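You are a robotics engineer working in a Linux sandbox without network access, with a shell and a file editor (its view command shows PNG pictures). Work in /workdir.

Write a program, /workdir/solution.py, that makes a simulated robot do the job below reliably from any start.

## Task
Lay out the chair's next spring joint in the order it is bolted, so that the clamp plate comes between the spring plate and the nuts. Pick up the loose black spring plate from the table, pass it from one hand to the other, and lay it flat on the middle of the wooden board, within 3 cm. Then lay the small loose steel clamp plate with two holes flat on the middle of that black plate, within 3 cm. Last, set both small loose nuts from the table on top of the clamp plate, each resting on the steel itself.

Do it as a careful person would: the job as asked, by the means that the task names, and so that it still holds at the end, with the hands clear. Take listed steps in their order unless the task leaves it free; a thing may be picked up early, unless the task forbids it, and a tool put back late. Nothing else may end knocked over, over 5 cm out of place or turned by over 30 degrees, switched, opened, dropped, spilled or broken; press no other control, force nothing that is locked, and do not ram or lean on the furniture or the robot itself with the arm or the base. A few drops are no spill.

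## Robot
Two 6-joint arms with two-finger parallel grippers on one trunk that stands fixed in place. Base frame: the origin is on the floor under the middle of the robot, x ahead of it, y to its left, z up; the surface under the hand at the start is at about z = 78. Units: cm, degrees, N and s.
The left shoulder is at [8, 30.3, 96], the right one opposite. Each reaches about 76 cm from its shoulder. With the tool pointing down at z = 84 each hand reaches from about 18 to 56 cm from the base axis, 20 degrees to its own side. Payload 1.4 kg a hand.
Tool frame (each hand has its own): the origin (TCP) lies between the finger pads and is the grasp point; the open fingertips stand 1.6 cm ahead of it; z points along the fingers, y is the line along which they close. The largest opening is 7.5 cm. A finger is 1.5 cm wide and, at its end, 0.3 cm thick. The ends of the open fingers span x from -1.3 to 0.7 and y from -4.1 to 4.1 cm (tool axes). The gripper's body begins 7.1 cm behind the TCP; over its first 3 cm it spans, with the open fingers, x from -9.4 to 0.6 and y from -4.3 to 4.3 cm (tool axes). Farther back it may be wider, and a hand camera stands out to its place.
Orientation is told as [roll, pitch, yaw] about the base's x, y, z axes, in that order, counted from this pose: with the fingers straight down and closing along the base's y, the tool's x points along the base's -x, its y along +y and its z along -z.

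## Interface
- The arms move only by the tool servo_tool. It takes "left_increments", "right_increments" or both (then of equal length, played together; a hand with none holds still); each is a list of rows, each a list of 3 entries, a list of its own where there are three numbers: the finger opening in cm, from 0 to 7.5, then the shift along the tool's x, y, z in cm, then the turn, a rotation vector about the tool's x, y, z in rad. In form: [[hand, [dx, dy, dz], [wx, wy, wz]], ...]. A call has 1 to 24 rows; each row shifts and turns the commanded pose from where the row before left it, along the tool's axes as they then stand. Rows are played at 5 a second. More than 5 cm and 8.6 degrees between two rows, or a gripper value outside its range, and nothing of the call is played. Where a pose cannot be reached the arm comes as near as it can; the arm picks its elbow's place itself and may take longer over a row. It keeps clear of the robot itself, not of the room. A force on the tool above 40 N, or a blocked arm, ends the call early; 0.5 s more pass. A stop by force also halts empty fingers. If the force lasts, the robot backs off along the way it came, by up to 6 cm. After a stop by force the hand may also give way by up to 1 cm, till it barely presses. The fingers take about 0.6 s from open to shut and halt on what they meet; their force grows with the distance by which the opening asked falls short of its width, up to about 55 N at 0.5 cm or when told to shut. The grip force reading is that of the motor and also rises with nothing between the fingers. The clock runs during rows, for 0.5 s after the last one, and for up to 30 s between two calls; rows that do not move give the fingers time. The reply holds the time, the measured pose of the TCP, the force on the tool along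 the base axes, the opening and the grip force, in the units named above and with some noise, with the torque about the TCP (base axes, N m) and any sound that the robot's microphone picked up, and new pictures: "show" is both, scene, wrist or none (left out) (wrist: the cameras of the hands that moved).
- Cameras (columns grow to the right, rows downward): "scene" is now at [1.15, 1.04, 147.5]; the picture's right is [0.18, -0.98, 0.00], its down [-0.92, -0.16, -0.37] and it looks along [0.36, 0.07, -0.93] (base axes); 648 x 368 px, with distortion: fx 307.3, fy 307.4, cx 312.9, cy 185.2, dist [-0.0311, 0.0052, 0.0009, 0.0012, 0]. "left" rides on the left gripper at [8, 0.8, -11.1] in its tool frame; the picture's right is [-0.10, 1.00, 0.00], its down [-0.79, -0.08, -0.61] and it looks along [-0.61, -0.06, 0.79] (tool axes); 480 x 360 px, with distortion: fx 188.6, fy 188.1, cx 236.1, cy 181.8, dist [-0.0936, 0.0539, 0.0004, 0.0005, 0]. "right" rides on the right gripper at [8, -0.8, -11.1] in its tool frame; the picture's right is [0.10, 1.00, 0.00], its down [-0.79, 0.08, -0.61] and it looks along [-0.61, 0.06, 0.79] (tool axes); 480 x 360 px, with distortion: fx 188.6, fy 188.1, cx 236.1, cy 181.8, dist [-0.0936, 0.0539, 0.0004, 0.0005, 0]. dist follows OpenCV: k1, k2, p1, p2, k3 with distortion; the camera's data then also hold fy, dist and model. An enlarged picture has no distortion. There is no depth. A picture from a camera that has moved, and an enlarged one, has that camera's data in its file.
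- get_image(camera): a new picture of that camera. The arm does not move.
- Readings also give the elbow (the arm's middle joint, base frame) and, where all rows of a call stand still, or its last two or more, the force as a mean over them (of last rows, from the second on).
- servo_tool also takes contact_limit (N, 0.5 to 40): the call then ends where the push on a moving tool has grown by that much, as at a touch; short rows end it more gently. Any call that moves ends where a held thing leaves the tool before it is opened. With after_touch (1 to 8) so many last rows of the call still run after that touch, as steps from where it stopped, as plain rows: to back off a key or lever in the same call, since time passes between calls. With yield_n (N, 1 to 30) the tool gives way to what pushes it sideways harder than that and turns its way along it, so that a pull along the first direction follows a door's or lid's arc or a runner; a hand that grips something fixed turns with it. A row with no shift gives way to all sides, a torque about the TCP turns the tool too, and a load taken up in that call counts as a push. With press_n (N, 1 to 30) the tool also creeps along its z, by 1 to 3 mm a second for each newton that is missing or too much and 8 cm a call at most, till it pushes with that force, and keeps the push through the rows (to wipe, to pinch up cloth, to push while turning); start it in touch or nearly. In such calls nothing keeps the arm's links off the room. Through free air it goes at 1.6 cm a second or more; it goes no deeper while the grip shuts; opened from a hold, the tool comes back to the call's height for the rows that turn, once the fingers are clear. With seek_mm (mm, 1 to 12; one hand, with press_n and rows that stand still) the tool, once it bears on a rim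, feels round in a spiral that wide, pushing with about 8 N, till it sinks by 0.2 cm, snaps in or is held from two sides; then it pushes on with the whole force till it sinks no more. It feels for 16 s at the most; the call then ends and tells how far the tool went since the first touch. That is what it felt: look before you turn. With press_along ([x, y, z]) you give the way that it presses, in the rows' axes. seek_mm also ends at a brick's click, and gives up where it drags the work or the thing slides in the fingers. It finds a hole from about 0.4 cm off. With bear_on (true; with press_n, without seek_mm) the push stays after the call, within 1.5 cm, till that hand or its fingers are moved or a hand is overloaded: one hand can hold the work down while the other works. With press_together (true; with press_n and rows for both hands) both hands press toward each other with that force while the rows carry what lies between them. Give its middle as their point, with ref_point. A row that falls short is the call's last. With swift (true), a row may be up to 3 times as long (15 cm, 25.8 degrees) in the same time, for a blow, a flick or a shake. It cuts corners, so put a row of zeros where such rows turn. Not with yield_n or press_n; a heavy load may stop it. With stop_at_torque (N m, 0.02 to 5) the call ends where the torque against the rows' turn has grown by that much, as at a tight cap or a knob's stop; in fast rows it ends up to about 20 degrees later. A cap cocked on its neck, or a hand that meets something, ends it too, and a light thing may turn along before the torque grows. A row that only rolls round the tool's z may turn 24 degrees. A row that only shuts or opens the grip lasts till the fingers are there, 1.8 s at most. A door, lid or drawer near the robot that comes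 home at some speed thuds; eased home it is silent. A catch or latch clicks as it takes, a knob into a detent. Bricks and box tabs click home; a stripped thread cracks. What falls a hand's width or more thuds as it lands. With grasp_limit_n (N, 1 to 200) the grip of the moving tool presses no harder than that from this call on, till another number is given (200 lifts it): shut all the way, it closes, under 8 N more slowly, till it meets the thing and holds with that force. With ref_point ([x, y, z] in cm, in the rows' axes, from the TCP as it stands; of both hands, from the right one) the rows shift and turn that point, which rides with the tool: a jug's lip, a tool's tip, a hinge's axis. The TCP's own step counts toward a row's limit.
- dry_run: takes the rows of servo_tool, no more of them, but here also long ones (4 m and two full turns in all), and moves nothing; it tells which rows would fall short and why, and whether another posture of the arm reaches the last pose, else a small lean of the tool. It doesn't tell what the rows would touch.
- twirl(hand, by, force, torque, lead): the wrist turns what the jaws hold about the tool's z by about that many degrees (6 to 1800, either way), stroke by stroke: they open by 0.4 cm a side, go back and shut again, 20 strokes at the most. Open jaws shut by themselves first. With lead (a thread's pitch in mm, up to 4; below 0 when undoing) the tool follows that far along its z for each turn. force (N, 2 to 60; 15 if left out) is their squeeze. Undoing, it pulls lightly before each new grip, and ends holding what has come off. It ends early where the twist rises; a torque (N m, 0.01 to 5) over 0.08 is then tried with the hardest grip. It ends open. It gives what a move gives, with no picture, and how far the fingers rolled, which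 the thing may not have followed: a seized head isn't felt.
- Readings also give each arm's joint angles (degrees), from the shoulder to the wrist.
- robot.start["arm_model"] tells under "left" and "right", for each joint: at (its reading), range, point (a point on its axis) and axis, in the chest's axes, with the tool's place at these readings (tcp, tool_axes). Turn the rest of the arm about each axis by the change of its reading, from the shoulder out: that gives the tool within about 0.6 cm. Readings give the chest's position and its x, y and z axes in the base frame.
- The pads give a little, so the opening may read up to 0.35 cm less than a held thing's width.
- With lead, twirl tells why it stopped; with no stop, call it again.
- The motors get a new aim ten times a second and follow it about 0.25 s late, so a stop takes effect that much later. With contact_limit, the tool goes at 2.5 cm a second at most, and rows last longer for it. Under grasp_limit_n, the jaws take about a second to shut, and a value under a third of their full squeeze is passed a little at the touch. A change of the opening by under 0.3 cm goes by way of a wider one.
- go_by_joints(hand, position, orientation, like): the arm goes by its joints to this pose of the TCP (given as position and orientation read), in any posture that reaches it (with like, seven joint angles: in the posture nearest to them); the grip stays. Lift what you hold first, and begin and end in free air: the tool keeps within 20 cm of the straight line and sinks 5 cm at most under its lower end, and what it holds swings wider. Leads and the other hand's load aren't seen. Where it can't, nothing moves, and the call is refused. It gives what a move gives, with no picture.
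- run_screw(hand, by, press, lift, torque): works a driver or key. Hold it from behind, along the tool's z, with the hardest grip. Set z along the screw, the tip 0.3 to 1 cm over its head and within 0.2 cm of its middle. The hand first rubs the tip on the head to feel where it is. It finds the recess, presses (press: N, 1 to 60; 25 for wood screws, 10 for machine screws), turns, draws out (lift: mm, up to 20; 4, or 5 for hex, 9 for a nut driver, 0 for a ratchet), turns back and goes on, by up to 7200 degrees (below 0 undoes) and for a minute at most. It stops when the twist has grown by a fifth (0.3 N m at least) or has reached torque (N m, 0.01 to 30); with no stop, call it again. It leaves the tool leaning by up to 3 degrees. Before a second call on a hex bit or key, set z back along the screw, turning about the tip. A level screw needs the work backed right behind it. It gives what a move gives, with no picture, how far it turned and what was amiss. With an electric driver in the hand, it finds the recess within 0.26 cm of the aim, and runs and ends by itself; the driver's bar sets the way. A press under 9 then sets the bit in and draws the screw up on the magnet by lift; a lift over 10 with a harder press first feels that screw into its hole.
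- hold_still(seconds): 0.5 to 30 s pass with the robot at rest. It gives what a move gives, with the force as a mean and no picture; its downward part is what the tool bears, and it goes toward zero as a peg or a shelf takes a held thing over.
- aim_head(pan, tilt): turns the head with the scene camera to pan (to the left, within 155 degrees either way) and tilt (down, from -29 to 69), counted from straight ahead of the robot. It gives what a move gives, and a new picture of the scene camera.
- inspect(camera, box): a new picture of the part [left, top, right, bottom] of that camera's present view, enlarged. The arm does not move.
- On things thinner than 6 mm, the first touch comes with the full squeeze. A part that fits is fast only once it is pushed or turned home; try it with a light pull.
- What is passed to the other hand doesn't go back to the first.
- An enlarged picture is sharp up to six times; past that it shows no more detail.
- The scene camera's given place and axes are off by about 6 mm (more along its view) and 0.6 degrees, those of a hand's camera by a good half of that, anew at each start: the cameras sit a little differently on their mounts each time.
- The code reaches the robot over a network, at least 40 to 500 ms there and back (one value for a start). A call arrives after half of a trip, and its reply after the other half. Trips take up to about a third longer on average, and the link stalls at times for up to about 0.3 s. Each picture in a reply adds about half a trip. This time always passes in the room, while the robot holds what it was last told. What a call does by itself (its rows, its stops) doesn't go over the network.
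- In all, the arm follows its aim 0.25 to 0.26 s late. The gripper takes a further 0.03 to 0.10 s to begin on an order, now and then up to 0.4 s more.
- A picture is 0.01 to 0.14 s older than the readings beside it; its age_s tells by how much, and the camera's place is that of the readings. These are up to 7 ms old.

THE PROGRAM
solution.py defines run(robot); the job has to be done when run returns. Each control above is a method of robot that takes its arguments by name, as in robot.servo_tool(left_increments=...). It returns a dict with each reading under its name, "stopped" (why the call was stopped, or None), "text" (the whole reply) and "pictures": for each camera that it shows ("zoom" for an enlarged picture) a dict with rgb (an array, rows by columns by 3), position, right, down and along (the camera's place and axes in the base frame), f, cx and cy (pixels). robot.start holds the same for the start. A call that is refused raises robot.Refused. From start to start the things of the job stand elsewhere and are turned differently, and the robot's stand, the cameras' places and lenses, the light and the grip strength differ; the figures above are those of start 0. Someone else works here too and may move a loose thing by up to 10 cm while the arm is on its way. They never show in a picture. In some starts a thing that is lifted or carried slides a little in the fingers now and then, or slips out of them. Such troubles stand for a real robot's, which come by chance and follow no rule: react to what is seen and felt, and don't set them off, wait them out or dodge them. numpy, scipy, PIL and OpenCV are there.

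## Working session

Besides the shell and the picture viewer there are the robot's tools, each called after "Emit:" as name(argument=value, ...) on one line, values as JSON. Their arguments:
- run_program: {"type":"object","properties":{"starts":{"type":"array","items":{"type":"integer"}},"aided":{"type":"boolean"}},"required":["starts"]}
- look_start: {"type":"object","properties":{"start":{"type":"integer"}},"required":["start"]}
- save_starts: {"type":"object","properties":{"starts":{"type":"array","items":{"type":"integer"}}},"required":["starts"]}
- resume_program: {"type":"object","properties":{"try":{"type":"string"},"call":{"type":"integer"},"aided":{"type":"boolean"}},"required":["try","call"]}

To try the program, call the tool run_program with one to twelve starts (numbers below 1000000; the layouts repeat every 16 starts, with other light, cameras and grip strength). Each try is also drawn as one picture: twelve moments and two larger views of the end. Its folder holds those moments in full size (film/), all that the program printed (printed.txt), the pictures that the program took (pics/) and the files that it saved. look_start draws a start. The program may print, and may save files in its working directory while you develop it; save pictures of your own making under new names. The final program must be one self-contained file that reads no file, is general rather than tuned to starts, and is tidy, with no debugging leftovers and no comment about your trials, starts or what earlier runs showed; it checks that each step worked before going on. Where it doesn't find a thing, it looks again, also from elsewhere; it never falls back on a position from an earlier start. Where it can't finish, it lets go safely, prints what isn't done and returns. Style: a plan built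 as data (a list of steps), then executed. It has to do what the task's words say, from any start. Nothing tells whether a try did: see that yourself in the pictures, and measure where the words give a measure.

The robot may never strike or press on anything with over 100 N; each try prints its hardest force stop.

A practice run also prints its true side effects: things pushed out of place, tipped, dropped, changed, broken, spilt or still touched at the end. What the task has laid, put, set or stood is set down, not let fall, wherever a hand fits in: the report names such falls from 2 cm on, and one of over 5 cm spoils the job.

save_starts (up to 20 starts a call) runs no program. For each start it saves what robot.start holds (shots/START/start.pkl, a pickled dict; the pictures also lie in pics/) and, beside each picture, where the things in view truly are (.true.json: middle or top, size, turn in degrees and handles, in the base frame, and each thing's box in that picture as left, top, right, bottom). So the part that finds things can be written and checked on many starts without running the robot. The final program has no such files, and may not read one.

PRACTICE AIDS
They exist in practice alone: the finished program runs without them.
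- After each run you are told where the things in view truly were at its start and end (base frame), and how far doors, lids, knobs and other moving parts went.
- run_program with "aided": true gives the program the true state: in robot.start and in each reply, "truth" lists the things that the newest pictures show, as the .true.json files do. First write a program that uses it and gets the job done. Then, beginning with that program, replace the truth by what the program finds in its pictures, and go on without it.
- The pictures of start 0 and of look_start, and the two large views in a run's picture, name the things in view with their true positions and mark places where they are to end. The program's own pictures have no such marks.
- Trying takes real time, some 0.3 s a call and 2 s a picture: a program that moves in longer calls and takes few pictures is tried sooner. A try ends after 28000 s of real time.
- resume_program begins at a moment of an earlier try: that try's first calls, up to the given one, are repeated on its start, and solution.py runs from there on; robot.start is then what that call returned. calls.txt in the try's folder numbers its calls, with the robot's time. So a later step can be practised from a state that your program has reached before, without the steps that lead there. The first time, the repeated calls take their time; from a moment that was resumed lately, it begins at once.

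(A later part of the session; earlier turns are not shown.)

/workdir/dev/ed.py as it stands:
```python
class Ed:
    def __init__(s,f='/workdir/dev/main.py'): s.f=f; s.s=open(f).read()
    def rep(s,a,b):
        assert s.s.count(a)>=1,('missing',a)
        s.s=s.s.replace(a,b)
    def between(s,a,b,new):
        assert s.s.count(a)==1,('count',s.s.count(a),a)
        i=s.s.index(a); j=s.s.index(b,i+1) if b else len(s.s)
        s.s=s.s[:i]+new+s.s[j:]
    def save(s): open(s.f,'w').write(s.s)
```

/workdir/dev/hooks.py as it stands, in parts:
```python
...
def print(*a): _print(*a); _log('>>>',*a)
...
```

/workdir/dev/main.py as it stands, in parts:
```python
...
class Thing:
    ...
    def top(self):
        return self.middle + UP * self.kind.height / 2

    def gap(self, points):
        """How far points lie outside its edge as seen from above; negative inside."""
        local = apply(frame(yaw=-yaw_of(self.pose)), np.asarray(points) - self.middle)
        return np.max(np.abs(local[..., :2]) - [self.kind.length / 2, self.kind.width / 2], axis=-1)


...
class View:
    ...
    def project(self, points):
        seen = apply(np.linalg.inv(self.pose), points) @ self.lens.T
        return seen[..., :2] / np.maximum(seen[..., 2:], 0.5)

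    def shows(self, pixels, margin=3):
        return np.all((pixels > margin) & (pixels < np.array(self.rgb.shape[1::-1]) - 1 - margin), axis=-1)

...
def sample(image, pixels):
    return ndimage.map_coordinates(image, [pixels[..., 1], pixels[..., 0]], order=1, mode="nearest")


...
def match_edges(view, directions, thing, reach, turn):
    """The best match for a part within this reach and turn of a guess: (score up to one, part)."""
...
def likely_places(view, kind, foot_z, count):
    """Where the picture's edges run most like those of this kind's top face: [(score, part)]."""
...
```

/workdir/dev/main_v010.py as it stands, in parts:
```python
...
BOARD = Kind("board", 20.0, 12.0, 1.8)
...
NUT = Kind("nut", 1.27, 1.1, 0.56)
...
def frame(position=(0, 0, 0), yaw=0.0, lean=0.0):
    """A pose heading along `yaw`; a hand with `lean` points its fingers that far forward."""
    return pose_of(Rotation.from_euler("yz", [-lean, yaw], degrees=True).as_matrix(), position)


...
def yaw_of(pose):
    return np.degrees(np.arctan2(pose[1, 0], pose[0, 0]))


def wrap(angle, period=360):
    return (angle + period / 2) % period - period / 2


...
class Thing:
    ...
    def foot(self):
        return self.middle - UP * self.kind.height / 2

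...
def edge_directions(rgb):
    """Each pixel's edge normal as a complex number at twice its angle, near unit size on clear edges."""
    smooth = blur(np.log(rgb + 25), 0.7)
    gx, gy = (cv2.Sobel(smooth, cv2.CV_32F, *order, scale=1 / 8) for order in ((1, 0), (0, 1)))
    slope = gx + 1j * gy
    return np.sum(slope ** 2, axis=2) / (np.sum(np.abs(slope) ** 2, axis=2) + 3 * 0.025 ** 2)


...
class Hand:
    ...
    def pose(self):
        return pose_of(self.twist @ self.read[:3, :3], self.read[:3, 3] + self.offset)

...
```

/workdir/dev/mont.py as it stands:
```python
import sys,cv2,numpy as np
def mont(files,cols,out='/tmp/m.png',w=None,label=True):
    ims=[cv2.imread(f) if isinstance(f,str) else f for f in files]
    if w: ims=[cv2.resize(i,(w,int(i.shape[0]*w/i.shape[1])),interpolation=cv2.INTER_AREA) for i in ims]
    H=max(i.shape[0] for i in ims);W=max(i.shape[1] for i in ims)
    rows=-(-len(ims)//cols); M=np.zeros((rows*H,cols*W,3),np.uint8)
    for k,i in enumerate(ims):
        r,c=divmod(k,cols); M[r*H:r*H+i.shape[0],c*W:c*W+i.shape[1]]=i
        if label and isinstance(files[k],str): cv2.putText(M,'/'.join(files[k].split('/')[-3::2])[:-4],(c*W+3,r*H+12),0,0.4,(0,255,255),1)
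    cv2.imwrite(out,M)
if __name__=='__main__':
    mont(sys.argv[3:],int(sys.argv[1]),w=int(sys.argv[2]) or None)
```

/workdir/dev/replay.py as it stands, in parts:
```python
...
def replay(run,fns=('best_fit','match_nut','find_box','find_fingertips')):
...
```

```bash
cd /workdir && sed -n 760,1045p dev/main.py; cat dev/hooks.py dev/replay.py dev/viz.py dev/regress.py; cat /tmp/t4.py
```

```text
def opening_for(kind):
    return min(kind.width + 1.6, 7.5)


# (lean, behind, cost): by the middle, or so that there is room on the plate for the other hand
PLAIN_GRASPS = [(30, 0.15, 0), (20, 0.25, 0.5), (40, 0.05, 1), (10, 0.4, 1.5), (47, 0, 3)]
GIVING_GRASPS = [(40, 2.0, 0), (40, 1.0, 0.5), (40, 0.2, 1), (19, 4.8, 3)]


class Job:
    def __init__(self, robot, plan):
        self.robot, self.plan = robot, plan
        self.hands = [Hand(robot, name) for name in SIDE]
        self.scene = Scene(robot)
        self.taker = None      # the hand that the spring plate has been passed to
        self.misses = []       # poses at which a grasp has failed

    def execute(self):
        """Work on the first step that isn't done until none is left; returns those that remain."""
        tried = dict.fromkeys(self.plan, 0)
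        while (step := self.take_stock()) and tried[step] < ATTEMPTS:
            tried[step] += 1
            print(step.title)
            try:
                self.carry_out(step)
            except (Setback, self.robot.Refused) as setback:
                print("  setback:", setback)
                self.let_go()
        return self.remaining()

    def to_be_passed(self, step):
        return step.pass_over and not self.taker

    def remaining(self):
        return list(dropwhile(lambda step: self.scene.done(step) and not self.to_be_passed(step), self.plan))

    def parts_for(self, step):
        return self.scene.all_of(step.part) if self.to_be_passed(step) else self.scene.loose(step)

    def take_stock(self):
        """The step to do next, if any.  Looks with the hands out of the way, from elsewhere if a part is missing."""
        for vantage in VANTAGES:
            for hand in self.hands:
                self.park(hand, vantage)
            self.scene.survey(vantage)
            step = next(iter(self.remaining()), None)
            if not step or self.scene.things[step.onto] and self.parts_for(step):
                return step
        return None

    def carry_out(self, step):
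        part = min(self.parts_for(step), key=lambda thing: thing.middle[0])
        grasp = self.choose_grasp(part, step)
        self.pick(part, grasp)
        if self.to_be_passed(step):
            grasp = self.pass_over(grasp)
        self.lay(grasp, step)

    # -- getting clear

    def park(self, hand, vantage=VANTAGES[0]):
        place = frame(np.multiply(vantage.park, [1, hand.side, 1]), lean=10)
        for _ in range(3):
            if np.linalg.norm(hand.position - place[:3, 3]) > 2.5:
                with suppress(Setback):
                    self.rise(hand)
                    hand.go(place, FREE)

    def rise(self, hand):
        if hand.position[2] < CARRY_Z - 0.8:
            hand.go(at_height(hand.pose, CARRY_Z + 0.3), CARRY)

    def let_go(self):
        """Set down whatever is still held, and lift the empty hands clear."""
        for hand in self.hands:
            if any(hand.holds(kind) for kind in (SPRING, CLAMP, NUT)):
                with suppress(Setback):
                    hand.go(at_height(hand.pose, self.scene.surface_z(hand.position)), CAREFUL)
            with suppress(Setback):
                if hand.opening == 0:
                    hand.set_opening(min(hand.width + RELEASE, 7.5), stages=3)
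                self.rise(hand)

    # -- choosing a grasp

    def strain(self, hand, pose):
        """A cost for a far reach, a twisted wrist, or a wrist out where the chair hangs over the table."""
        outward = pose[:3, 3] - hand.shoulder
        askew = abs(wrap(yaw_of(pose) - np.degrees(np.arctan2(outward[1], outward[0]))))
        return np.linalg.norm(outward) / 10 + askew / 60 + max(0, hand.wrist_motor(pose)[0] - self.scene.headroom_x)

    def cramp(self, pose, opening, things):
        """A cost for things that stand in the way of the open fingers at this pose."""
        fingers = [[x, side * (opening / 2 + y), 0] for x, y, side in product((-0.8, 0, 0.8, 1.5), (0, 0.6), (1, -1))]
        footprint = apply(frame(pose[:3, 3], yaw_of(pose)), fingers)
        gaps = [thing.gap(footprint).min() for thing in things if thing.top[2] > pose[2, 3] + 0.1]
        return 8 * (0.4 - min(gaps + [0.4]))

    def choose_grasp(self, part, step):
        """The handiest grasp on the part that is in reach."""
        others = [thing for thing in self.scene.flat_things() + self.scene.nuts if thing is not part]
        hands = [self.taker] if step.pass_over and self.taker else self.hands
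        turns = range(0, 360, 60 if part.kind is NUT else 180)
        costs = {}
        for hand, turn, (lean, behind, cost) in product(hands, turns, GIVING_GRASPS if self.to_be_passed(step) else PLAIN_GRASPS):
            grasp = Grasp(hand, turn, lean, behind)
            pose = grasp.on(part)
            misses = sum(np.all(np.abs(pose - miss) < [0.1, 0.1, 0.1, 0.6]) for miss in self.misses)
            costs[grasp] = (cost + self.strain(hand, pose) + self.cramp(pose, opening_for(part.kind), others)
                            + 1.2 * misses + 0.5 * min(self.ways_to_lay(grasp, step).values()))
        return self.cheapest(costs, lambda grasp: grasp.on(part), part.kind)

    def ways_to_lay(self, grasp, step):
        """The grasp at each turn against the base, with its cost; in line with the base is neatest."""
        costs = {}
        for turn in range(0, 360, 15):
            way = replace(grasp, turn=turn)
            pose = self.placing(way, step, self.scene.things[step.onto])
            costs[way] = (abs(wrap(turn, 180)) / 35 + self.strain(grasp.hand, pose)
                          + self.cramp(pose, step.part.width + RELEASE, self.scene.nuts))
        return costs

    def cheapest(self, costs, pose_for, kind):
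        for grasp in sorted(costs, key=costs.get)[:20]:
            if grasp.hand.reaches(pose_for(grasp)):
                return grasp
        raise Setback(f"the {kind.name} is out of reach")

    def placing(self, grasp, step, base):
        """The fingertips' pose that sets the part on the base: a plate in the middle, the nuts side by side."""
        along = 0.0
        if step.part is NUT:
            taken = [apply(np.linalg.inv(base.pose), nut.middle)[0] for nut in self.scene.laid(step)]
            if taken:
                along = taken[0] - np.copysign(NUT_SPACING, taken[0])
            else:
                along = -np.copysign(NUT_SPACING / 2, heading(grasp.turn)[0])
        return grasp.at(base.top + along * base.pose[:3, 0], yaw_of(base.pose))

    # -- picking, passing and laying

    def sight(self, hand, thing):
        """Locate the hand, and the thing anew through its camera."""
        view = hand.look(self.scene.table)
        if thing.kind is NUT:
            view = hand.look_closely()
            score, seen = match_nut(view, edge_directions(view.rgb), thing.middle, 0.6)
            yaw = yaw_of(thing.pose) + wrap(yaw_of(seen.pose) - yaw_of(thing.pose), 60)
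            seen = Thing(NUT, frame(seen.middle, yaw)) if score > 0.3 else None
        else:
            seen = best_fit(view, [thing], 0.5)
        if not seen:
            raise Moved(f"the {thing.kind.name} is not where it was")
        return seen

    def come_down(self, hand, thing, goal, heights):
        """Lower the fingertips through these heights over goal(thing), looking and correcting before each."""
        for height in heights[:-1]:
            thing = self.sight(hand, thing)
            hand.go(shifted(goal(thing), UP * height), CAREFUL)
        target = goal(self.sight(hand, thing))
        for _ in range(3):
            if np.linalg.norm((hand.position - target[:3, 3])[:2]) > 0.25:
                hand.go(at_height(target, max(hand.position[2] - 0.2, target[2, 3] + 0.8)), CAREFUL)
        level = target[2, 3] + heights[-1]
        hand.go(at_height(target, level), TOUCH)
        for _ in range(2):
            before = hand.position[2]
            if before > level + 0.25:
                hand.go(at_height(pose_of(target[:3, :3], hand.position), level), TOUCH)
            if hand.position[2] > before - 0.05:
                break

    def pick(self, part, grasp):
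        hand = grasp.hand
        self.calibrate(hand)
        self.misses.append(grasp.on(part))
        hand.opening = opening_for(part.kind)
        hand.go(at_height(grasp.on(part), CARRY_Z + 1), FREE)
        self.come_down(hand, part, grasp.on, heights=(2.4, 1.2, -0.15))
        hand.set_opening(0, stages=3)
        if not hand.holds(part.kind):
            raise Setback(f"the fingers closed to {hand.width} cm, not on the {part.kind.name}")
        self.misses.pop()
        self.rise(hand)
        self.check_hold(hand, part.kind)

    def calibrate(self, hand):
        for radius in (9, 12):
            if not hand.calibrated:
                spot = self.scene.table.bare_spot(hand.shoulder + [38, 0, 0], radius)
                hand.opening = 7.5
                hand.go(frame(spot + [-5, 0, 6], lean=15), FREE)
                hand.calibrate()

    def check_hold(self, hand, kind):
        if not hand.holds(kind):
            raise Setback(f"the {kind.name} is no longer in the {hand.name} hand")

    def pass_over(self, grasp):
        """Hold the spring plate low over the board and take it with the other hand; returns that hand's grasp."""
        giver = grasp.hand
        taker = next(hand for hand in self.hands if hand is not giver)
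        x, y, _ = self.scene.things[BOARD].middle
        place = np.array([min(x, self.scene.headroom_x - 7), y, CARRY_Z])
        giver.go(grasp.at(place, -90 * giver.side - grasp.turn), CARRY)
        self.calibrate(taker)
        for _ in range(3):
            self.check_hold(giver, SPRING)
            new_grasp = self.reach_for_plate(taker, grasp)
            taker.set_opening(0, stages=3)
            if taker.holds(SPRING):
                break
            taker.set_opening(7.5)
        self.check_hold(taker, SPRING)
        giver.set_opening(7.5, stages=3)
        self.taker = taker
        giver.go(shifted(giver.pose, 2 * UP - 5 * heading(yaw_of(giver.pose))), CAREFUL)
        self.park(giver)
        return new_grasp

    def reach_for_plate(self, taker, grasp):
        """Bring the open fingers round the plate that is held out, as near to the other hand as there is room."""
        giver, underside = grasp.hand, -UP * SPRING.height / 2
        giver.look(self.scene.table)
        holds = [replace(grasp, turn=180, lean=grasp.lean + droop, behind=grasp.behind + slide).at(underside, 0)
                 for droop in (3, 12, 21) for slide in (0, 1.5, -1.5)]
        guesses = [Thing(SPRING, giver.pose @ np.linalg.inv(hold)) for hold in holds]
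        taker.opening = 7.5
        for stand_off, pace in (([-12, 0, 4.5], FREE), ([-8, 0, 3], CARRY)):
            taker.go(frame(guesses[0].middle, yaw_of(guesses[0].pose)) @ frame(stand_off, lean=40), pace)
        for stand_off in ([-1.5, 0, 2.0], [-0.7, 0, 1.2], [0, 0, 0]):
            plate = best_fit(taker.look(self.scene.table), guesses, 0.8, IN_THE_AIR)
            if not plate:
                raise Setback("the spring plate doesn't show where it is held out")
            guesses = [plate]
            room = apply(np.linalg.inv(plate.pose) @ giver.pose, giver.BULGE)[0] - HANDS_APART
            for lean in (40, 44, 48):
                behind = np.clip(apply(frame(lean=lean), taker.BULGE)[0] - room, 0.2, 5.0)
                if behind < 4.5:
                    break
            new_grasp = Grasp(taker, 0, lean, behind)
            target = plate.pose @ new_grasp.at(underside - UP * 0.35 + stand_off, 0)
            taker.go(target, CAREFUL)
        for _ in range(2):
            if np.linalg.norm(taker.position - target[:3, 3]) > 0.25:
                taker.go(target, CAREFUL)
        return new_grasp

    def lay(self, grasp, step):
        hand = grasp.hand
        last_height = 0.0 if step.onto is BOARD else 0.12      # opening fingers would drag a light plate they bear on
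        for looks_left in (2, 1, 0):
            base = self.scene.things[step.onto]
            grasp = self.cheapest(self.ways_to_lay(grasp, step), partial(self.placing, step=step, base=base), base.kind)
            hand.go(at_height(self.placing(grasp, step, base), CARRY_Z), CARRY)
            try:
                self.come_down(hand, base, partial(self.placing, grasp, step), heights=(1.0, last_height))
                break
            except Moved:
                if not looks_left:
                    raise
                self.look_past(hand, step)
        self.check_hold(hand, step.part)
        hand.set_opening(step.part.width + RELEASE, stages=4)
        self.rise(hand)

    def look_past(self, hand, step):
        """Draw a laden hand aside and find the stack anew."""
        self.rise(hand)
        hand.go(shifted(hand.pose, [0, 28 * hand.side, 0]), CARRY)
        self.scene.survey(self.scene.vantage, keep_map=True)
        if not self.scene.things[step.onto] or self.remaining()[:1] != [step]:
            raise Setback(f"the {step.onto.name} is not ready for the {step.part.name}")


def run(robot):
    for step in Job(robot, PLAN).execute():
        print("not done:", step.title)


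# ======== development logging only
import pickle as _pk, traceback as _tb
np.set_printoptions(precision=2,suppress=True,linewidth=200)
_LOG=[]; _REC=[]
def _log(*a): _LOG.append(' '.join(str(x) for x in a))
def _P(p): return f"{p[:3,3]}{Rotation.from_matrix(p[:3,:3]).as_euler('xyz',degrees=True).round(1)}"
def _T(t): return 'None' if t is None else t.kind.name+_P(t.pose)
def _nz(): return sum(1 for r in _REC if r[0]=='inspect')-1
class _Rec:
    def __init__(s,r): s._r=r; s.start=r.start; s.Refused=r.Refused
    def __getattr__(s,n):
        def f(**k):
            try: r=getattr(s._r,n)(**k)
            except s.Refused as e: _REC.append((n,k,str(e))); raise
            _REC.append((n,k,dict(r,pictures={c:dict(p,rgb=cv2.imencode('.png',p['rgb'])[1]) for c,p in (r.get('pictures') or {}).items()})))
            extra=[l for l in r['text'].split('\n') if n=='servo_tool' and not l.startswith(('left_','right_','time','chest','head','left joints','right joints'))]
            if n=='dry_run' and 'short' in r['text']: _log('    dry',r['text'][:130])
            if extra: _log('   !!',extra)
            if n=='inspect' and r.get('truth') and k['camera']!='scene': _log('      truth',*[f"{t['name'][-9:-4]}{t['centre']}{t['yaw']:.0f}/{t['tilt']}" for t in r['truth'] if t['name'].endswith(('plate','nut'))])
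            return r
        return f
def _wrap(o,n,after):
    g=o[n] if isinstance(o,dict) else getattr(o,n)
    def f(*a,**k):
        r=g(*a,**k); after(r,*a,**k); return r
    o.__setitem__(n,f) if isinstance(o,dict) else setattr(o,n,f)
_wrap(Hand,'go',lambda r,h,t,*a,**k:_log(f'  #{len(_REC)} t{_REC[-1][2]["time"]}',h.name[0],'go',_P(t),'err',h.position-t[:3,3],'lag',h.lag,'F',_REC[-1][2][h.name+'_wrist_force'],'w',h.width,'mx',round(h.wrist_motor(h.pose)[0],1)))
_wrap(Hand,'set_opening',lambda r,h,o,*a,**k:_log(f'  #{len(_REC)}',h.name[0],'GRIP',round(o,2),'w',h.width,'N',_REC[-1][2][h.name+'_gripper_force'],_P(h.pose)))
_wrap(Hand,'look',lambda r,h,*a,**k:_log(f'    z{_nz()}',h.name[0],'look',_P(h.pose),'off',h.offset,np.degrees(turn_vector(h.twist)).round(1)))
_wrap(Hand,'calibrate',lambda r,h,*a:_log(f'    z{_nz()}',h.name[0],'FINGERS',h.calibrated,round(float(h.table_warmth),3),h.mount[:3,3]))
_wrap(Job,'sight',lambda r,*a,**k:_log('    sight',_T(r)))
_wrap(Job,'cheapest',lambda r,*a,**k:_log('  GRASP',r.hand.name,r.turn,r.lean,r.behind))
_wrap(Scene,'survey',lambda r,s,*a,**k:_log(f'SURVEY z{_nz()}',s.height_error and round(s.height_error,2),*[_T(t) for t in list(s.things.values())+s.nuts]))
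_wrap(globals(),'match_nut',lambda r,*a,**k:_log(f'      nut? z{_nz()} {r[0]:.2f}',_T(r[1])))
_wrap(globals(),'fit_outline',lambda r,v,t,reach,fr=None,*a,**k:v.pose[2,3]<120 and _log(f'      fit {r[0]:.2f}',_T(r[1])))
_print=print
def print(*a): _print(*a); _log('>>>',*a)
_run=run
def run(robot):
    try: _run(_Rec(robot))
    except Exception: _log(_tb.format_exc()); raise
    finally:
        if type(robot).__name__!='Replay':
            open('log.txt','w').write('\n'.join(_LOG)+'\n'); _pk.dump((robot.start,_REC),open('rec.pkl','wb'))
"""replay(run): feeds a run's recorded replies to that run's own solution; returns (module, captured calls [(fn, z, args, result)])"""
import sys,importlib.util,copy; sys.path.insert(0,'/workdir/dev')
from viz import *
import main
class Replay:
    class Refused(Exception): pass
    def __init__(s,run): s.start,s.rec=load(run); s.i=0
    def __getattr__(s,n):
        def f(**k):
            m,_,r=s.rec[s.i]; s.i+=1; assert m==n,(s.i,m,n)
            if isinstance(r,str): raise s.Refused(r)
            return r
        return f
def conv(x):
    n=type(x).__name__
    if n=='Kind': return {k.name:k for k in(BOARD,SPRING,CLAMP,NUT)}[x.name]
    if n=='Thing': return Thing(conv(x.kind),x.pose.copy())
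    if n=='View': v=View.__new__(View); v.__dict__.update(x.__dict__); v.pose=x.pose.copy(); return v
    if n in('list','tuple'): return type(x)(conv(y) for y in x)
    return x
def replay(run,fns=('best_fit','match_nut','find_box','find_fingertips')):
    import os
    cache=f'/workdir/runs/{run}/cap.pkl'
    if os.path.exists(cache): return [(a,b,conv(c),conv(d)) for a,b,c,d in pickle.load(open(cache,'rb'))]
    sp=importlib.util.spec_from_file_location('sol',f'/workdir/runs/{run}/solution.py'); m=importlib.util.module_from_spec(sp); sys.modules['sol']=m; sp.loader.exec_module(m)
    m._print=lambda *a:None; cap=[]
    for fn in fns:
        if fn in m.__dict__: m._wrap(m.__dict__,fn,lambda r,*a,fn=fn,**k:cap.append((fn,m._nz(),conv(a),conv(r))))
    g=m.TableMap.register; maps={}
    def reg(s,view,*a):
        v=conv(view); r=g(s,view,*a)
        if id(s) not in maps: maps[id(s)]=(s,s.texture.astype(np.float16))
        cap.append(('register',m._nz(),(maps[id(s)][1],v)+a,view.pose.copy() if r else None)); return r
    m.TableMap.register=reg
    try: m.run(Replay(run))
    except Exception as e: print('replay ended:',repr(e))
    pickle.dump(cap,open(cache,'wb'))
    return cap

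def table(tex):
    t=TableMap.__new__(TableMap); t.texture=tex.astype(np.float32); t.bare=t.texture!=0; return t
if __name__=='__main__':
    from multiprocessing import Pool
    def f(r): return len(replay(r))
    print(Pool(4).map(f,[r.split('/')[-1] for r in sys.argv[1:]]))
import sys,pickle,time; sys.path.insert(0,'/workdir/dev')
from main import *
from mont import mont
np.set_printoptions(precision=2,suppress=True,linewidth=170)
def draw(view,things,img=None):
    im=np.clip(view.rgb[...,::-1],0,255).astype(np.uint8).copy() if img is None else cv2.cvtColor(np.clip(img,0,255).astype(np.uint8),cv2.COLOR_GRAY2BGR)
    for t in things:
        if t is None: continue
        pts,n=outline(view,corners(t.kind),t.pose)
        for p in view.project(apply(t.pose,pts)): cv2.circle(im,tuple(int(round(x)) for x in p),1,(0,255,0),-1)
    return im
def load(run):
    st,rec=pickle.load(open(f'/workdir/runs/{run}/rec.pkl','rb'))
    for n,k,r in rec:
        if isinstance(r,dict):
            for p in r['pictures'].values(): p['rgb']=cv2.imdecode(p['rgb'],1)
    return st,rec
def zooms(run): return [r['pictures']['zoom'] for n,k,r in load(run)[1] if n=='inspect']
if __name__=='__main__':
    # viz.py RUN COLS WIDTH z z z
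    Z=zooms(sys.argv[1]); ims=[]
    for k in sys.argv[4:]:
        im=Z[int(k)]['rgb'][...,::-1].copy(); cv2.putText(im,'z'+k,(4,16),0,.6,(0,255,255),2); ims.append(im)
    mont(ims,int(sys.argv[2]),w=int(sys.argv[3]) or None)
"""regress.py FN RUN... : re-run captured calls with current main.py, print differences"""
import sys; sys.path.insert(0,'/workdir/dev')
from replay import *
def T(t): return None if t is None else (t.middle.round(2).tolist(),round(wrap(yaw_of(t.pose),180),1))
def one(run):
    out=[];n=0
    for fn,z,a,r in replay(run):
        if fn!=sys.argv[1]: continue
        n+=1
        if fn=='register':
            v=a[1]; ok=table(a[0]).register(v,*a[2:])
            if ok!=(r is not None) or not ok or np.abs(v.pose-r)[:3,3].max()>0.08: out.append(f'{run} z{z} was {r is not None} now {ok} {r is not None and (v.pose-r)[:3,3]}')
        else:
            new=getattr(main,fn)(*a)
            if (new is None)!=(r is None) or new and np.linalg.norm(new.middle-r.middle)>0.12: out.append(f'{run} z{z} {(new or r).kind.name} was {T(r)} now {T(new)}')
    return out+[f'{run}: {n}']
from multiprocessing import Pool
for o in Pool(2).map(one,[r.split('/')[-1] for r in sys.argv[2:]]): print('\n'.join(o))
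import sys,glob; sys.path.insert(0,'/workdir/dev')
from replay import *
from multiprocessing import Pool
def one(run):
  out=[]
  for fn,z,a,r in replay(run):
    if fn=='find_box' and a[1] is CLAMP and (r or a[2]>80):
        t0=time.time()
        c=sorted([(s,t,v) for v in a[0] for s,t in likely_places(v,CLAMP,a[2],3)],key=lambda x:-x[0])
        m=[match_edges(v,edge_directions(v.rgb),t,.3,6) for s,t,v in c[:5]]
        k=int(np.argmax([x[0] for x in m])); other=max([x[0] for x in m if np.linalg.norm(x[1].middle-m[k][1].middle)>.5]+[0])
        out.append(f"{'S' if a[2]>80 else 'T'}{k}:{c[k][0]:.2f}/{m[k][0]:.2f}/{other:.2f}"+(f" d{np.linalg.norm(m[k][1].middle-r.middle):.2f}" if r else ' none'))
  hand=[]
  for fn,z,a,r in replay(run):
    if fn=='best_fit' and a[1][0].kind is CLAMP and a[0].pose[2,3]<120:
        s,t=match_edges(a[0],edge_directions(a[0].rgb),a[1][0],.7,6)
        s2,_=match_edges(a[0],edge_directions(a[0].rgb),Thing(CLAMP,a[1][0].pose@frame((-2.5,0,0))),.7,6)
        hand.append(f"{s:.2f}({s2:.2f})"+(str(apply(np.linalg.inv(r.pose),t.middle)[:2]) if r else 'none'))
  return run+' '+' | '.join(out)+'\n    hand '+' '.join(hand)
for o in Pool(2).map(one,[r.split('/')[-1] for r in sorted(glob.glob('runs/010_*')+glob.glob('runs/008_*'))]): print(o)
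```

```bash
cd /workdir && ls runs shots 2>/dev/null | tr '\n' ' '; grep -n "def grey_specks" -A22 dev/main_v010.py; cat > /tmp/t5.py <<'E'
import sys,glob; sys.path.insert(0,'/workdir/dev')
from replay import *
from multiprocessing import Pool
def one(run):
  out=[];hand=[]
  cap=replay(run)
  # surveys
  for i,(fn,z,a,r) in enumerate(cap):
    if fn=='find_box' and a[1] is BOARD:
        nuts=[]
        for fn2,z2,a2,r2 in cap[i+1:]:
            if fn2=='find_box' and a2[1] is BOARD or fn2=='register': break
            if fn2=='match_nut' and r2[0]>0.5: nuts.append((a2[0],r2[1],r2[0]))
        if not nuts: continue
        t0=time.time()
        c=sorted([(s,t) for v in a[0] for s,t in likely_places(v,NUT,78,30)],key=lambda x:-x[0])
        dt=time.time()-t0
        for v,n,s0 in nuts:
            cc=c if n.foot[2]<78.1 else likely_places(v,NUT,n.foot[2],30)
            k=[j for j,(s,t) in enumerate(cc) if np.linalg.norm(t.middle-n.middle)<.4]
            fl=[s for s,t in cc if all(np.linalg.norm((t.middle-m[1].middle)[:2])>2.5 for m in nuts)]
            s,t=match_edges(v,edge_directions(v.rgb),Thing(NUT,frame(n.middle)),.36,30)
            out.append(f"{'T' if n.foot[2]<78.1 else 'S'}{k[0] if k else None}:{cc[k[0]][0] if k else 0:.2f}({fl[0]:.2f}) m{s:.2f} d{np.linalg.norm(t.middle-n.middle):.2f} y{wrap(yaw_of(t.pose)-yaw_of(n.pose),60):.0f}")
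    if fn=='match_nut' and a[0].pose[2,3]<120:
        s,t=match_edges(a[0],edge_directions(a[0].rgb),Thing(NUT,frame(a[2])),.6,30)
        s2,_=match_edges(a[0],edge_directions(a[0].rgb),Thing(NUT,frame(a[2]+[1.5,0,0])),.6,30)
        hand.append(f"{s:.2f}[{r[0]:.2f}]({s2:.2f}) d{np.linalg.norm(t.middle-r[1].middle):.2f} y{wrap(yaw_of(t.pose)-yaw_of(r[1].pose),60):.0f}")
  return run+f' {dt:.2f}s '+' | '.join(out)+'\n    hand '+' | '.join(hand)
for o in Pool(2).map(one,[r.split('/')[-1] for r in sorted(glob.glob('runs/010_*')+glob.glob('runs/008_*'))]): print(o)
E
python /tmp/t5.py
```

```text
runs: 002_start0 003_start3 003_start8 004_start12 004_start13 004_start14 004_start15 004_start2 004_start4 004_start7 004_start9 005_start0 006_start3 007_start0 008_start0 008_start3 009_start1 009_start2 009_start4 009_start5 009_start6 009_start7 010_start1 010_start2 010_start4 010_start5 010_start6 010_start8  shots: 0 1 10 11 12 13 14 15 2 3 4 5 6 7 8 9 401:def grey_specks(views):
402-    """Places on the table where something small and grey lies, the plainest first."""
403-    specks, z = [], TABLE_Z + NUT.height * 0.75
404-    disc = cv2.getStructuringElement(cv2.MORPH_ELLIPSE, (19, 19))
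405-    for view in views:
406-        rgb = view.from_above(TABLE_GRID, z)
407-        warm = blur(warmth(rgb), 1.0)
408-        dent = cv2.morphologyEx(warm, cv2.MORPH_BLACKHAT, disc) * (rgb.mean(axis=2) > 50)
409-        roundness = blur(dent, 3.0)
410-        roundness -= np.max([np.roll(roundness, np.rint(12 * heading(angle)[:2]).astype(int), (0, 1))
411-                             for angle in range(0, 360, 20)], axis=0) * 0.7
412-        specks += [(value, TABLE_GRID.point(column, row, TABLE_Z + NUT.height / 2))
413-                   for value, column, row in peaks(roundness, 8, 8)]
414-    return sorted(specks, key=lambda speck: -speck[0])
415-
416-
417-# ---------------------------------------------------------------- finding a hand
418-
419-def usual_warmth(rgb):
420-    """The colour of the table's cover, given a picture that shows little else."""
421-    return np.median(warmth(rgb)[rgb.mean(axis=2) >= np.median(rgb)])
422-
423-
008_start0 0.70s T0:0.93(0.69) m0.76 d0.00 y0 | T1:0.88(0.69) m0.73 d0.00 y0 | T1:0.87(0.70) m0.71 d0.00 y0 | T0:0.93(0.70) m0.75 d0.00 y0 | T0:0.93(0.77) m0.74 d0.00 y0 | T1:0.85(0.77) m0.73 d0.00 y0 | S0:0.89(0.76) m0.75 d0.00 y0 | T2:0.87(0.76) m0.72 d0.00 y0 | S0:0.87(0.78) m0.79 d0.00 y0 | T2:0.89(0.80) m0.73 d0.00 y0 | S1:0.88(0.63) m0.75 d0.00 y5 | S0:0.89(0.63) m0.80 d0.04 y-5 | S1:0.88(0.66) m0.75 d0.00 y0 | S0:0.91(0.66) m0.75 d0.00 y0
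    hand 0.56[0.65](0.05) d0.02 y0 | 0.58[0.71](0.06) d0.04 y10 | 0.59[0.71](0.07) d0.00 y0 | 0.50[0.59](0.04) d0.02 y0 | 0.58[0.69](0.09) d0.01 y0 | 0.64[0.79](0.09) d0.03 y5
008_start3 0.23s T0:0.94(0.71) m0.76 d0.00 y0 | T2:0.91(0.71) m0.71 d0.00 y0 | T0:0.90(0.71) m0.71 d0.00 y0 | T1:0.89(0.71) m0.72 d0.04 y0 | T0:0.92(0.69) m0.71 d0.00 y5 | T0:0.94(0.72) m0.77 d0.00 y0 | T2:0.91(0.72) m0.72 d0.00 y0 | T0:0.94(0.81) m0.76 d0.00 y0 | T2:0.92(0.81) m0.72 d0.00 y0 | S4:0.63(0.76) m0.75 d0.00 y0 | T0:0.92(0.78) m0.72 d0.00 y5 | S0:0.76(0.74) m0.80 d0.00 y0 | S3:0.66(0.74) m0.76 d0.00 y0
    hand 0.62[0.69](0.13) d0.03 y0 | 0.48[0.53](0.12) d0.03 y0 | 0.52[0.60](0.17) d0.02 y5 | 0.55[0.60](0.08) d0.01 y0 | 0.52[0.58](0.23) d0.05 y0 | 0.60[0.67](0.11) d0.00 y0
010_start1 0.21s T0:0.92(0.71) m0.76 d0.04 y0 | T2:0.87(0.71) m0.71 d0.03 y-5 | T0:0.92(0.72) m0.77 d0.04 y0 | T2:0.88(0.72) m0.71 d0.04 y-5 | T0:0.92(0.83) m0.77 d0.00 y0 | T2:0.88(0.83) m0.72 d0.00 y-5 | S0:0.87(0.74) m0.76 d0.00 y0 | T2:0.88(0.83) m0.70 d0.03 y5 | S1:0.89(0.59) m0.75 d0.00 y0 | S0:0.92(0.59) m0.75 d0.00 y0
    hand 0.55[0.63](0.06) d0.01 y0 | 0.54[0.67](0.06) d0.01 y0 | 0.57[0.68](0.10) d0.03 y0 | 0.59[0.68](0.13) d0.01 y0 | 0.58[0.68](0.08) d0.03 y0 | 0.49[0.59](0.10) d0.03 y0
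010_start2 0.30s T0:0.88(0.72) m0.71 d0.00 y0 | T11:0.57(0.72) m0.58 d0.00 y0 | T0:0.81(0.70) m0.71 d0.00 y-5 | T6:0.67(0.70) m0.63 d0.03 y15 | T0:0.85(0.73) m0.69 d0.03 y-5 | T5:0.69(0.73) m0.59 d0.00 y0 | T0:0.86(0.70) m0.71 d0.00 y0 | T3:0.70(0.70) m0.59 d0.03 y0 | T0:0.83(0.76) m0.73 d0.00 y0 | T4:0.75(0.76) m0.62 d0.03 y-5 | T0:0.85(0.71) m0.72 d0.03 y0 | T2:0.74(0.71) m0.64 d0.00 y-0
    hand 
010_start4 0.20s T2:0.87(0.75) m0.66 d0.00 y0 | T0:0.91(0.75) m0.73 d0.00 y0 | T2:0.85(0.76) m0.65 d0.00 y0 | T0:0.89(0.76) m0.73 d0.00 y-5 | T3:0.81(0.83) m0.66 d0.00 y0 | T0:0.89(0.83) m0.72 d0.00 y-5 | S0:0.92(0.69) m0.72 d0.07 y10 | T2:0.83(0.70) m0.65 d0.00 y0 | S1:0.89(0.56) m0.78 d0.00 y-5 | S0:0.93(0.56) m0.72 d0.00 y0
    hand 0.63[0.72](0.05) d0.02 y0 | 0.55[0.63](0.08) d0.11 y0 | 0.55[0.68](0.09) d0.00 y0 | 0.61[0.68](0.18) d0.05 y5 | 0.62[0.72](0.09) d0.00 y0 | 0.60[0.69](0.14) d0.00 y0
010_start5 0.18s T0:0.93(0.70) m0.74 d0.04 y-5 | T1:0.91(0.70) m0.71 d0.00 y0 | T0:0.91(0.75) m0.74 d0.00 y0 | T1:0.90(0.75) m0.71 d0.00 y0 | T1:0.90(0.78) m0.74 d0.00 y0 | T0:0.91(0.78) m0.70 d0.03 y0 | S0:0.94(0.71) m0.75 d0.00 y0 | T0:0.92(0.71) m0.70 d0.03 y0 | S1:0.87(0.56) m0.74 d0.04 y-5 | S0:0.92(0.56) m0.73 d0.00 y0
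    hand 0.66[0.75](0.06) d0.04 y0 | 0.57[0.67](0.06) d0.01 y0 | 0.59[0.71](0.08) d0.00 y0 | 0.65[0.75](0.14) d0.03 y0 | 0.64[0.75](0.09) d0.00 y0 | 0.60[0.69](0.10) d0.03 y5
010_start6 0.19s T2:0.92(0.73) m0.69 d0.03 y5 | T0:0.93(0.73) m0.76 d0.04 y0 | T2:0.90(0.72) m0.69 d0.03 y5 | T0:0.93(0.72) m0.76 d0.04 y0 | T2:0.90(0.82) m0.69 d0.00 y-5 | T0:0.93(0.82) m0.76 d0.04 y0 | S0:0.76(0.57) m0.73 d0.03 y0 | T0:0.90(0.81) m0.69 d0.00 y-5 | S0:0.86(0.58) m0.80 d0.00 y-5 | S1:0.76(0.58) m0.73 d0.03 y0
    hand 0.68[0.74](0.05) d0.02 y0 | 0.59[0.64](0.06) d0.00 y0 | 0.50[0.55](0.12) d0.02 y0 | 0.56[0.63](0.14) d0.03 y0 | 0.49[0.56](0.14) d0.03 y5 | 0.48[0.53](0.16) d0.03 y5
010_start8 0.19s T2:0.90(0.67) m0.70 d0.00 y0 | T0:0.94(0.67) m0.78 d0.00 y-5 | T2:0.88(0.67) m0.70 d0.00 y0 | T0:0.94(0.67) m0.77 d0.03 y-5 | T2:0.89(0.79) m0.70 d0.00 y-0 | T0:0.94(0.79) m0.81 d0.00 y0 | T2:0.89(0.79) m0.70 d0.00 y-0 | T0:0.89(0.79) m0.72 d0.00 y0 | S0:0.90(0.80) m0.76 d0.03 y5 | T1:0.89(0.78) m0.71 d0.00 y-5 | S1:0.90(0.63) m0.75 d0.03 y0 | S0:0.90(0.63) m0.77 d0.03 y5
    hand 0.64[0.74](0.05) d0.01 y0 | 0.03[0.04](0.03) d0.01 y0 | 0.55[0.63](0.14) d0.08 y5 | 0.57[0.69](0.08) d0.03 y0 | 0.54[0.66](0.19) d0.03 y0 | 0.60[0.67](0.15) d0.08 y0 | 0.57[0.66](0.13) d0.04 y0 | 0.55[0.66](0.16) d0.00 y0
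```

```bash
cd /workdir && grep -n "SURVEY\|nut?" runs/010_start2/log.txt | head -8 | cut -c1-250; python dev/viz.py 010_start2 2 800 0 1 3 4
```

```text
3:      nut? z4 0.74 nut[49.38 24.28 78.28][ 0.  0. 30.]
4:      nut? z4 0.61 nut[54.37 19.4  78.28][ 0.  0. 30.]
5:SURVEY z4 0.89 board[49.59  4.49 78.9 ][ 0.  -0.  90.2] spring plate[ 47.81 -36.37  78.3 ][ -0.   -0.  179.9] clamp plate[42.46 18.32 78.2 ][ 0.   0.  90.2] nut[49.38 24.28 78.28][ 0.  0. 30.] nut[54.37 19.4  78.28][ 0.  0. 30.]
71:      nut? z20 0.74 nut[49.41 24.31 78.28][ 0.  0. 35.]
72:      nut? z20 0.65 nut[54.37 19.41 78.28][ 0.  0. 30.]
73:SURVEY z20 0.89 board[55.27  0.32 78.9 ][ 0.  -0.  93.4] None clamp plate[42.44 18.38 78.2 ][ 0.   0.  90.2] nut[49.41 24.31 78.28][ 0.  0. 35.] nut[54.37 19.41 78.28][ 0.  0. 30.]
91:      nut? z27 0.73 nut[49.41 24.31 78.28][ 0.  0. 35.]
92:      nut? z27 0.61 nut[54.37 19.35 78.28][ 0.  0. 25.]
```

View /tmp/m.png

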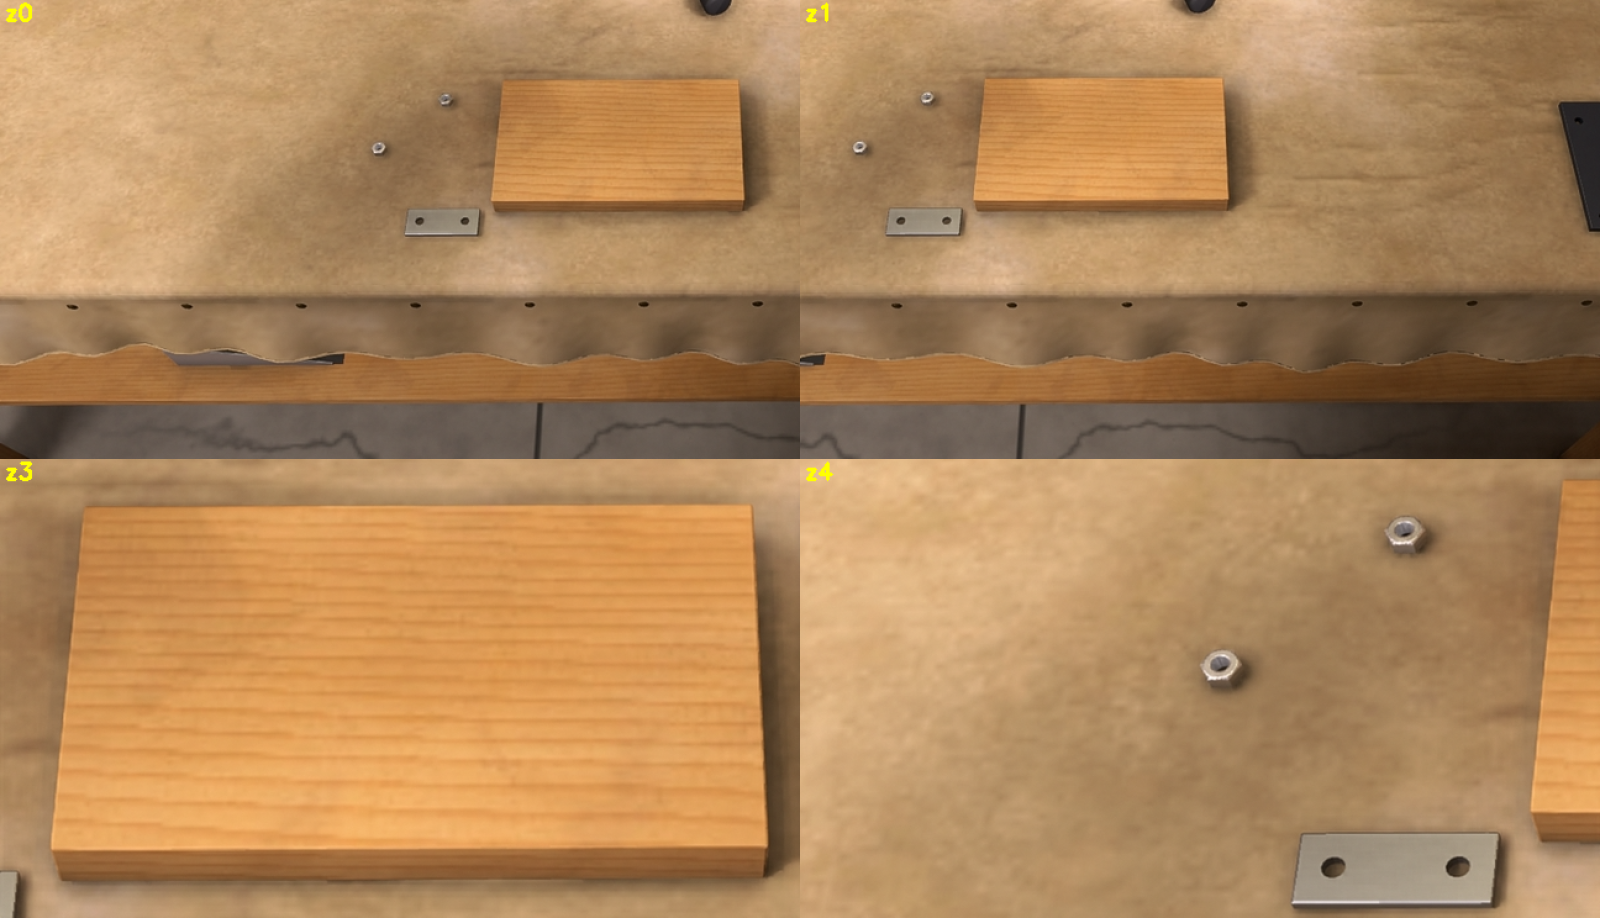

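```bash
cd /workdir && cat > /tmp/e1.py <<'E'
import sys; sys.path.insert(0,'/workdir/dev')
from ed import Ed
e=Ed()
e.rep("from functools import partial","from functools import cached_property, partial")
e.rep('''    def grid(self, z):
''','''    @cached_property
    def directions(self):
        return edge_directions(self.rgb)

    def grid(self, z):
''')
e.rep("def match_edges(view, directions, thing, reach, turn):","def match_edges(view, thing, reach, turn):")
e.rep("agreement = sample(directions, pixels)","agreement = sample(view.directions, pixels)")
e.save()
E
python /tmp/e1.py; cat > /tmp/t6.py <<'E'
import sys,glob; sys.path.insert(0,'/workdir/dev')
from replay import *
from multiprocessing import Pool
def one(run):
  out=[]
  cap=replay(run)
  for i,(fn,z,a,r) in enumerate(cap):
    if fn=='find_box' and a[1] is BOARD and r:
        nuts=[];flat=[r];close=[]
        for fn2,z2,a2,r2 in cap[i+1:]:
            if fn2=='find_box' and a2[1] is BOARD or fn2=='register': break
            if fn2=='match_nut' and r2[0]>0.5: nuts.append(r2[1]); close.append(a2[0])
            if fn2=='find_box' and r2: flat.append(r2)
            if fn2=='find_box' and len(a2[0])==1 and not close: close.append(a2[0][0])
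        if not nuts: continue
        flat.sort(key=lambda t:-t.top[2])
        sz=lambda p:next((t.top[2] for t in flat if t.gap(p)<0),78.)
        c=[x for t in flat for x in likely_places(close[0],NUT,t.top[2],10)]+[x for v in a[0] for x in likely_places(v,NUT,78,15)]
        c=sorted([(s,t) for s,t in c if abs(sz(t.middle)-t.foot[2])<.01],key=lambda x:-x[0])
        T=[];F=[]
        for k,(s,t) in enumerate(c):
            v=[v for v in close if v.shows(v.project(t.middle),30)]
            if not v: continue
            m,n=match_edges(v[0],t,.36,30)
            d=min(np.linalg.norm((n.middle-q.middle)[:2]) for q in nuts)
            (T if d<.25 else F).append((round(m,2),round(float(s),2),k,round(d,1)))
        out.append(f"   T {[tuple(map(float,x[:3])) for x in T]} F {[tuple(map(float,x)) for x in sorted(F)[::-1][:2]]}")
  return run+'\n'+'\n'.join(out)
for o in Pool(2).map(one,[r.split('/')[-1] for r in sorted(glob.glob('runs/010_*')+glob.glob('runs/008_*'))]): print(o.replace('.0,',',').replace('.0)',')').replace('0.','.').replace(', ',' '))
E
python /tmp/t6.py
```

```text
008_start0
   T [(.76 .93 0) (.74 .88 1) (.73 .87 2)] F [(.22 .28 33 24.2) (.19 .45 6 .8)]
   T [(.75 .93 0) (.7 .87 1) (.7 .85 2)] F [(.26 .58 3 21.3) (.25 .33 32 21)]
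   T [(.74 .93 0) (.73 .85 1) (.73 .85 2)] F [(.28 .64 5 21.5) (.25 .78 4 18.3)]
   T [(.74 .89 0) (.71 .87 1) (.71 .84 2)] F [(.28 .64 4 6.4) (.25 .76 3 3.1)]
   T [(.73 .89 0) (.79 .87 1) (.72 .87 2) (.72 .84 3)] F [(.26 .58 10 3.7) (.24 .78 4 3)]
   T [(.8 .89 0) (.75 .88 1)] F [(.26 .63 2 3.8) (.25 .56 5 3.8)]
   T [(.75 .91 0) (.75 .88 1)] F [(.28 .61 6 3.7) (.25 .62 3 3.6)]
008_start3
   T [(.76 .94 0) (.76 .93 1) (.7 .91 2) (.72 .86 3)] F [(.18 .26 35 25.6) (.18 .26 34 24.2)]
   T [(.71 .9 0) (.72 .89 1) (.71 .87 2) (.72 .85 3)] F [(.29 .41 29 14.7) (.26 .54 5 6.5)]
   T [(.7 .92 0) (.71 .87 1)] F [(.24 .44 23 13.9) (.24 .44 22 6.7)]
   T [(.76 .94 0) (.76 .93 1) (.71 .91 2) (.72 .85 3)] F [(.26 .72 4 22.3) (.25 .64 6 29.8)]
   T [(.77 .94 0) (.77 .93 1) (.71 .92 2) (.72 .84 3)] F [(.27 .71 5 26.6) (.27 .7 6 22.5)]
   T [(.72 .92 0) (.72 .85 1) (.75 .63 6)] F [(.28 .71 3 3.8) (.26 .76 2 3.1)]
   T [(.8 .76 0) (.76 .66 2)] F [(.28 .72 1 3.7) (.26 .64 4 4.1)]
010_start1
   T [(.76 .92 0) (.76 .92 1) (.71 .87 2) (.71 .86 3)] F [(.2 .26 33 12.2) (.16 .32 31 26.8)]
   T [(.76 .92 0) (.77 .92 1) (.71 .88 2) (.71 .87 3)] F [(.25 .56 5 15.2) (.22 .57 4 2.7)]
   T [(.76 .92 0) (.77 .91 1) (.71 .88 2) (.72 .87 3)] F [(.25 .57 7 15.2) (.24 .74 4 17.4)]
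   T [(.7 .88 0) (.76 .87 1) (.7 .86 2)] F [(.24 .74 3 3) (.24 .56 5 4)]
   T [(.74 .92 0) (.74 .89 1)] F [(.25 .57 3 4) (.24 .56 5 4.2)]
010_start2
   T [(.71 .88 0) (.71 .86 1) (.58 .57 3) (.58 .53 4)] F [(.36 .4 22 .3) (.18 .26 38 25.5)]
   T [(.71 .81 0) (.72 .73 1) (.62 .67 3) (.63 .64 6)] F [(.3 .65 4 4.6) (.3 .64 5 4.6)]
   T [(.7 .85 0) (.7 .82 1) (.59 .69 2) (.59 .47 17)] F [(.29 .63 3 22.6) (.29 .59 4 22.6)]
   T [(.71 .86 0) (.71 .82 1) (.6 .7 2) (.59 .55 11)] F [(.3 .62 4 22.7) (.3 .62 3 17.9)]
   T [(.73 .83 0) (.73 .82 1) (.73 .76 2) (.62 .75 3) (.62 .65 7) (.63 .63 9)] F [(.33 .64 8 17.8) (.3 .6 10 22.7)]
   T [(.72 .85 0) (.72 .83 1) (.64 .74 2) (.63 .74 3)] F [(.28 .68 4 17.9) (.27 .56 9 22.1)]
010_start4
   T [(.73 .91 0) (.73 .88 1) (.66 .87 2) (.67 .84 3)] F [(.19 .31 32 26.6) (.18 .27 33 12.3)]
   T [(.73 .89 0) (.72 .89 1) (.65 .85 2) (.65 .8 3)] F [(.28 .54 9 2.7) (.27 .51 17 15.3)]
   T [(.72 .89 0) (.72 .89 1) (.66 .81 2) (.66 .79 3)] F [(.29 .54 11 2.7) (.28 .51 18 15.3)]
   T [(.71 .92 0) (.65 .83 1) (.65 .79 2)] F [(.28 .54 9 5.3) (.28 .5 18 4.3)]
   T [(.71 .93 0) (.79 .89 1)] F [(.29 .54 7 3.7) (.28 .51 14 4.2)]
010_start5
   T [(.75 .93 0) (.7 .91 1) (.7 .87 2)] F [(.21 .49 6 .3) (.19 .27 31 12.3)]
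   T [(.75 .91 0) (.71 .9 1) (.71 .89 2)] F [(.29 .56 4 2.9) (.27 .29 39 1.8)]
   T [(.7 .91 0) (.74 .9 1) (.71 .89 2)] F [(.27 .71 4 17.1) (.27 .53 6 2.8)]
   T [(.75 .94 0) (.7 .92 1) (.7 .89 2)] F [(.27 .71 3 2.8) (.27 .53 5 6)]
   T [(.73 .92 0) (.74 .87 1)] F [(.29 .54 2 4.4) (.26 .52 4 3.8)]
010_start6
   T [(.76 .93 0) (.76 .92 1) (.69 .92 2) (.69 .85 3)] F [(.21 .25 33 12.1) (.2 .27 32 24.2)]
   T [(.76 .93 0) (.77 .92 1) (.69 .9 2) (.69 .87 3)] F [(.27 .57 6 14) (.24 .62 4 21.2)]
   T [(.76 .93 0) (.76 .93 1) (.69 .9 2) (.69 .88 3)] F [(.27 .56 8 14) (.25 .63 6 21.2)]
   T [(.69 .9 0) (.69 .86 1) (.73 .76 2)] F [(.27 .6 6 1.2) (.27 .57 7 4.2)]
   T [(.8 .86 0) (.72 .76 1)] F [(.27 .6 4 1.2) (.27 .56 5 4.2)]
010_start8
   T [(.78 .94 0) (.78 .91 1) (.69 .9 2) (.7 .89 3)] F [(.22 .4 17 .3) (.21 .29 33 24.2)]
   T [(.78 .94 0) (.78 .91 1) (.7 .88 2) (.7 .86 3)] F [(.29 .43 15 .3) (.26 .57 7 21)]
   T [(.8 .94 0) (.81 .91 1) (.7 .89 2) (.71 .86 3)] F [(.25 .61 6 13.9) (.25 .57 9 21)]
   T [(.71 .89 0) (.71 .89 1) (.7 .89 2) (.71 .87 3)] F [(.25 .61 7 13.9) (.25 .58 8 21)]
   T [(.76 .9 0) (.71 .89 1) (.7 .89 2)] F [(.25 .62 4 3.7) (.25 .57 6 6.2)]
   T [(.77 .9 0) (.76 .9 1)] F [(.29 .78 2 1) (.26 .58 5 4.5)]
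```

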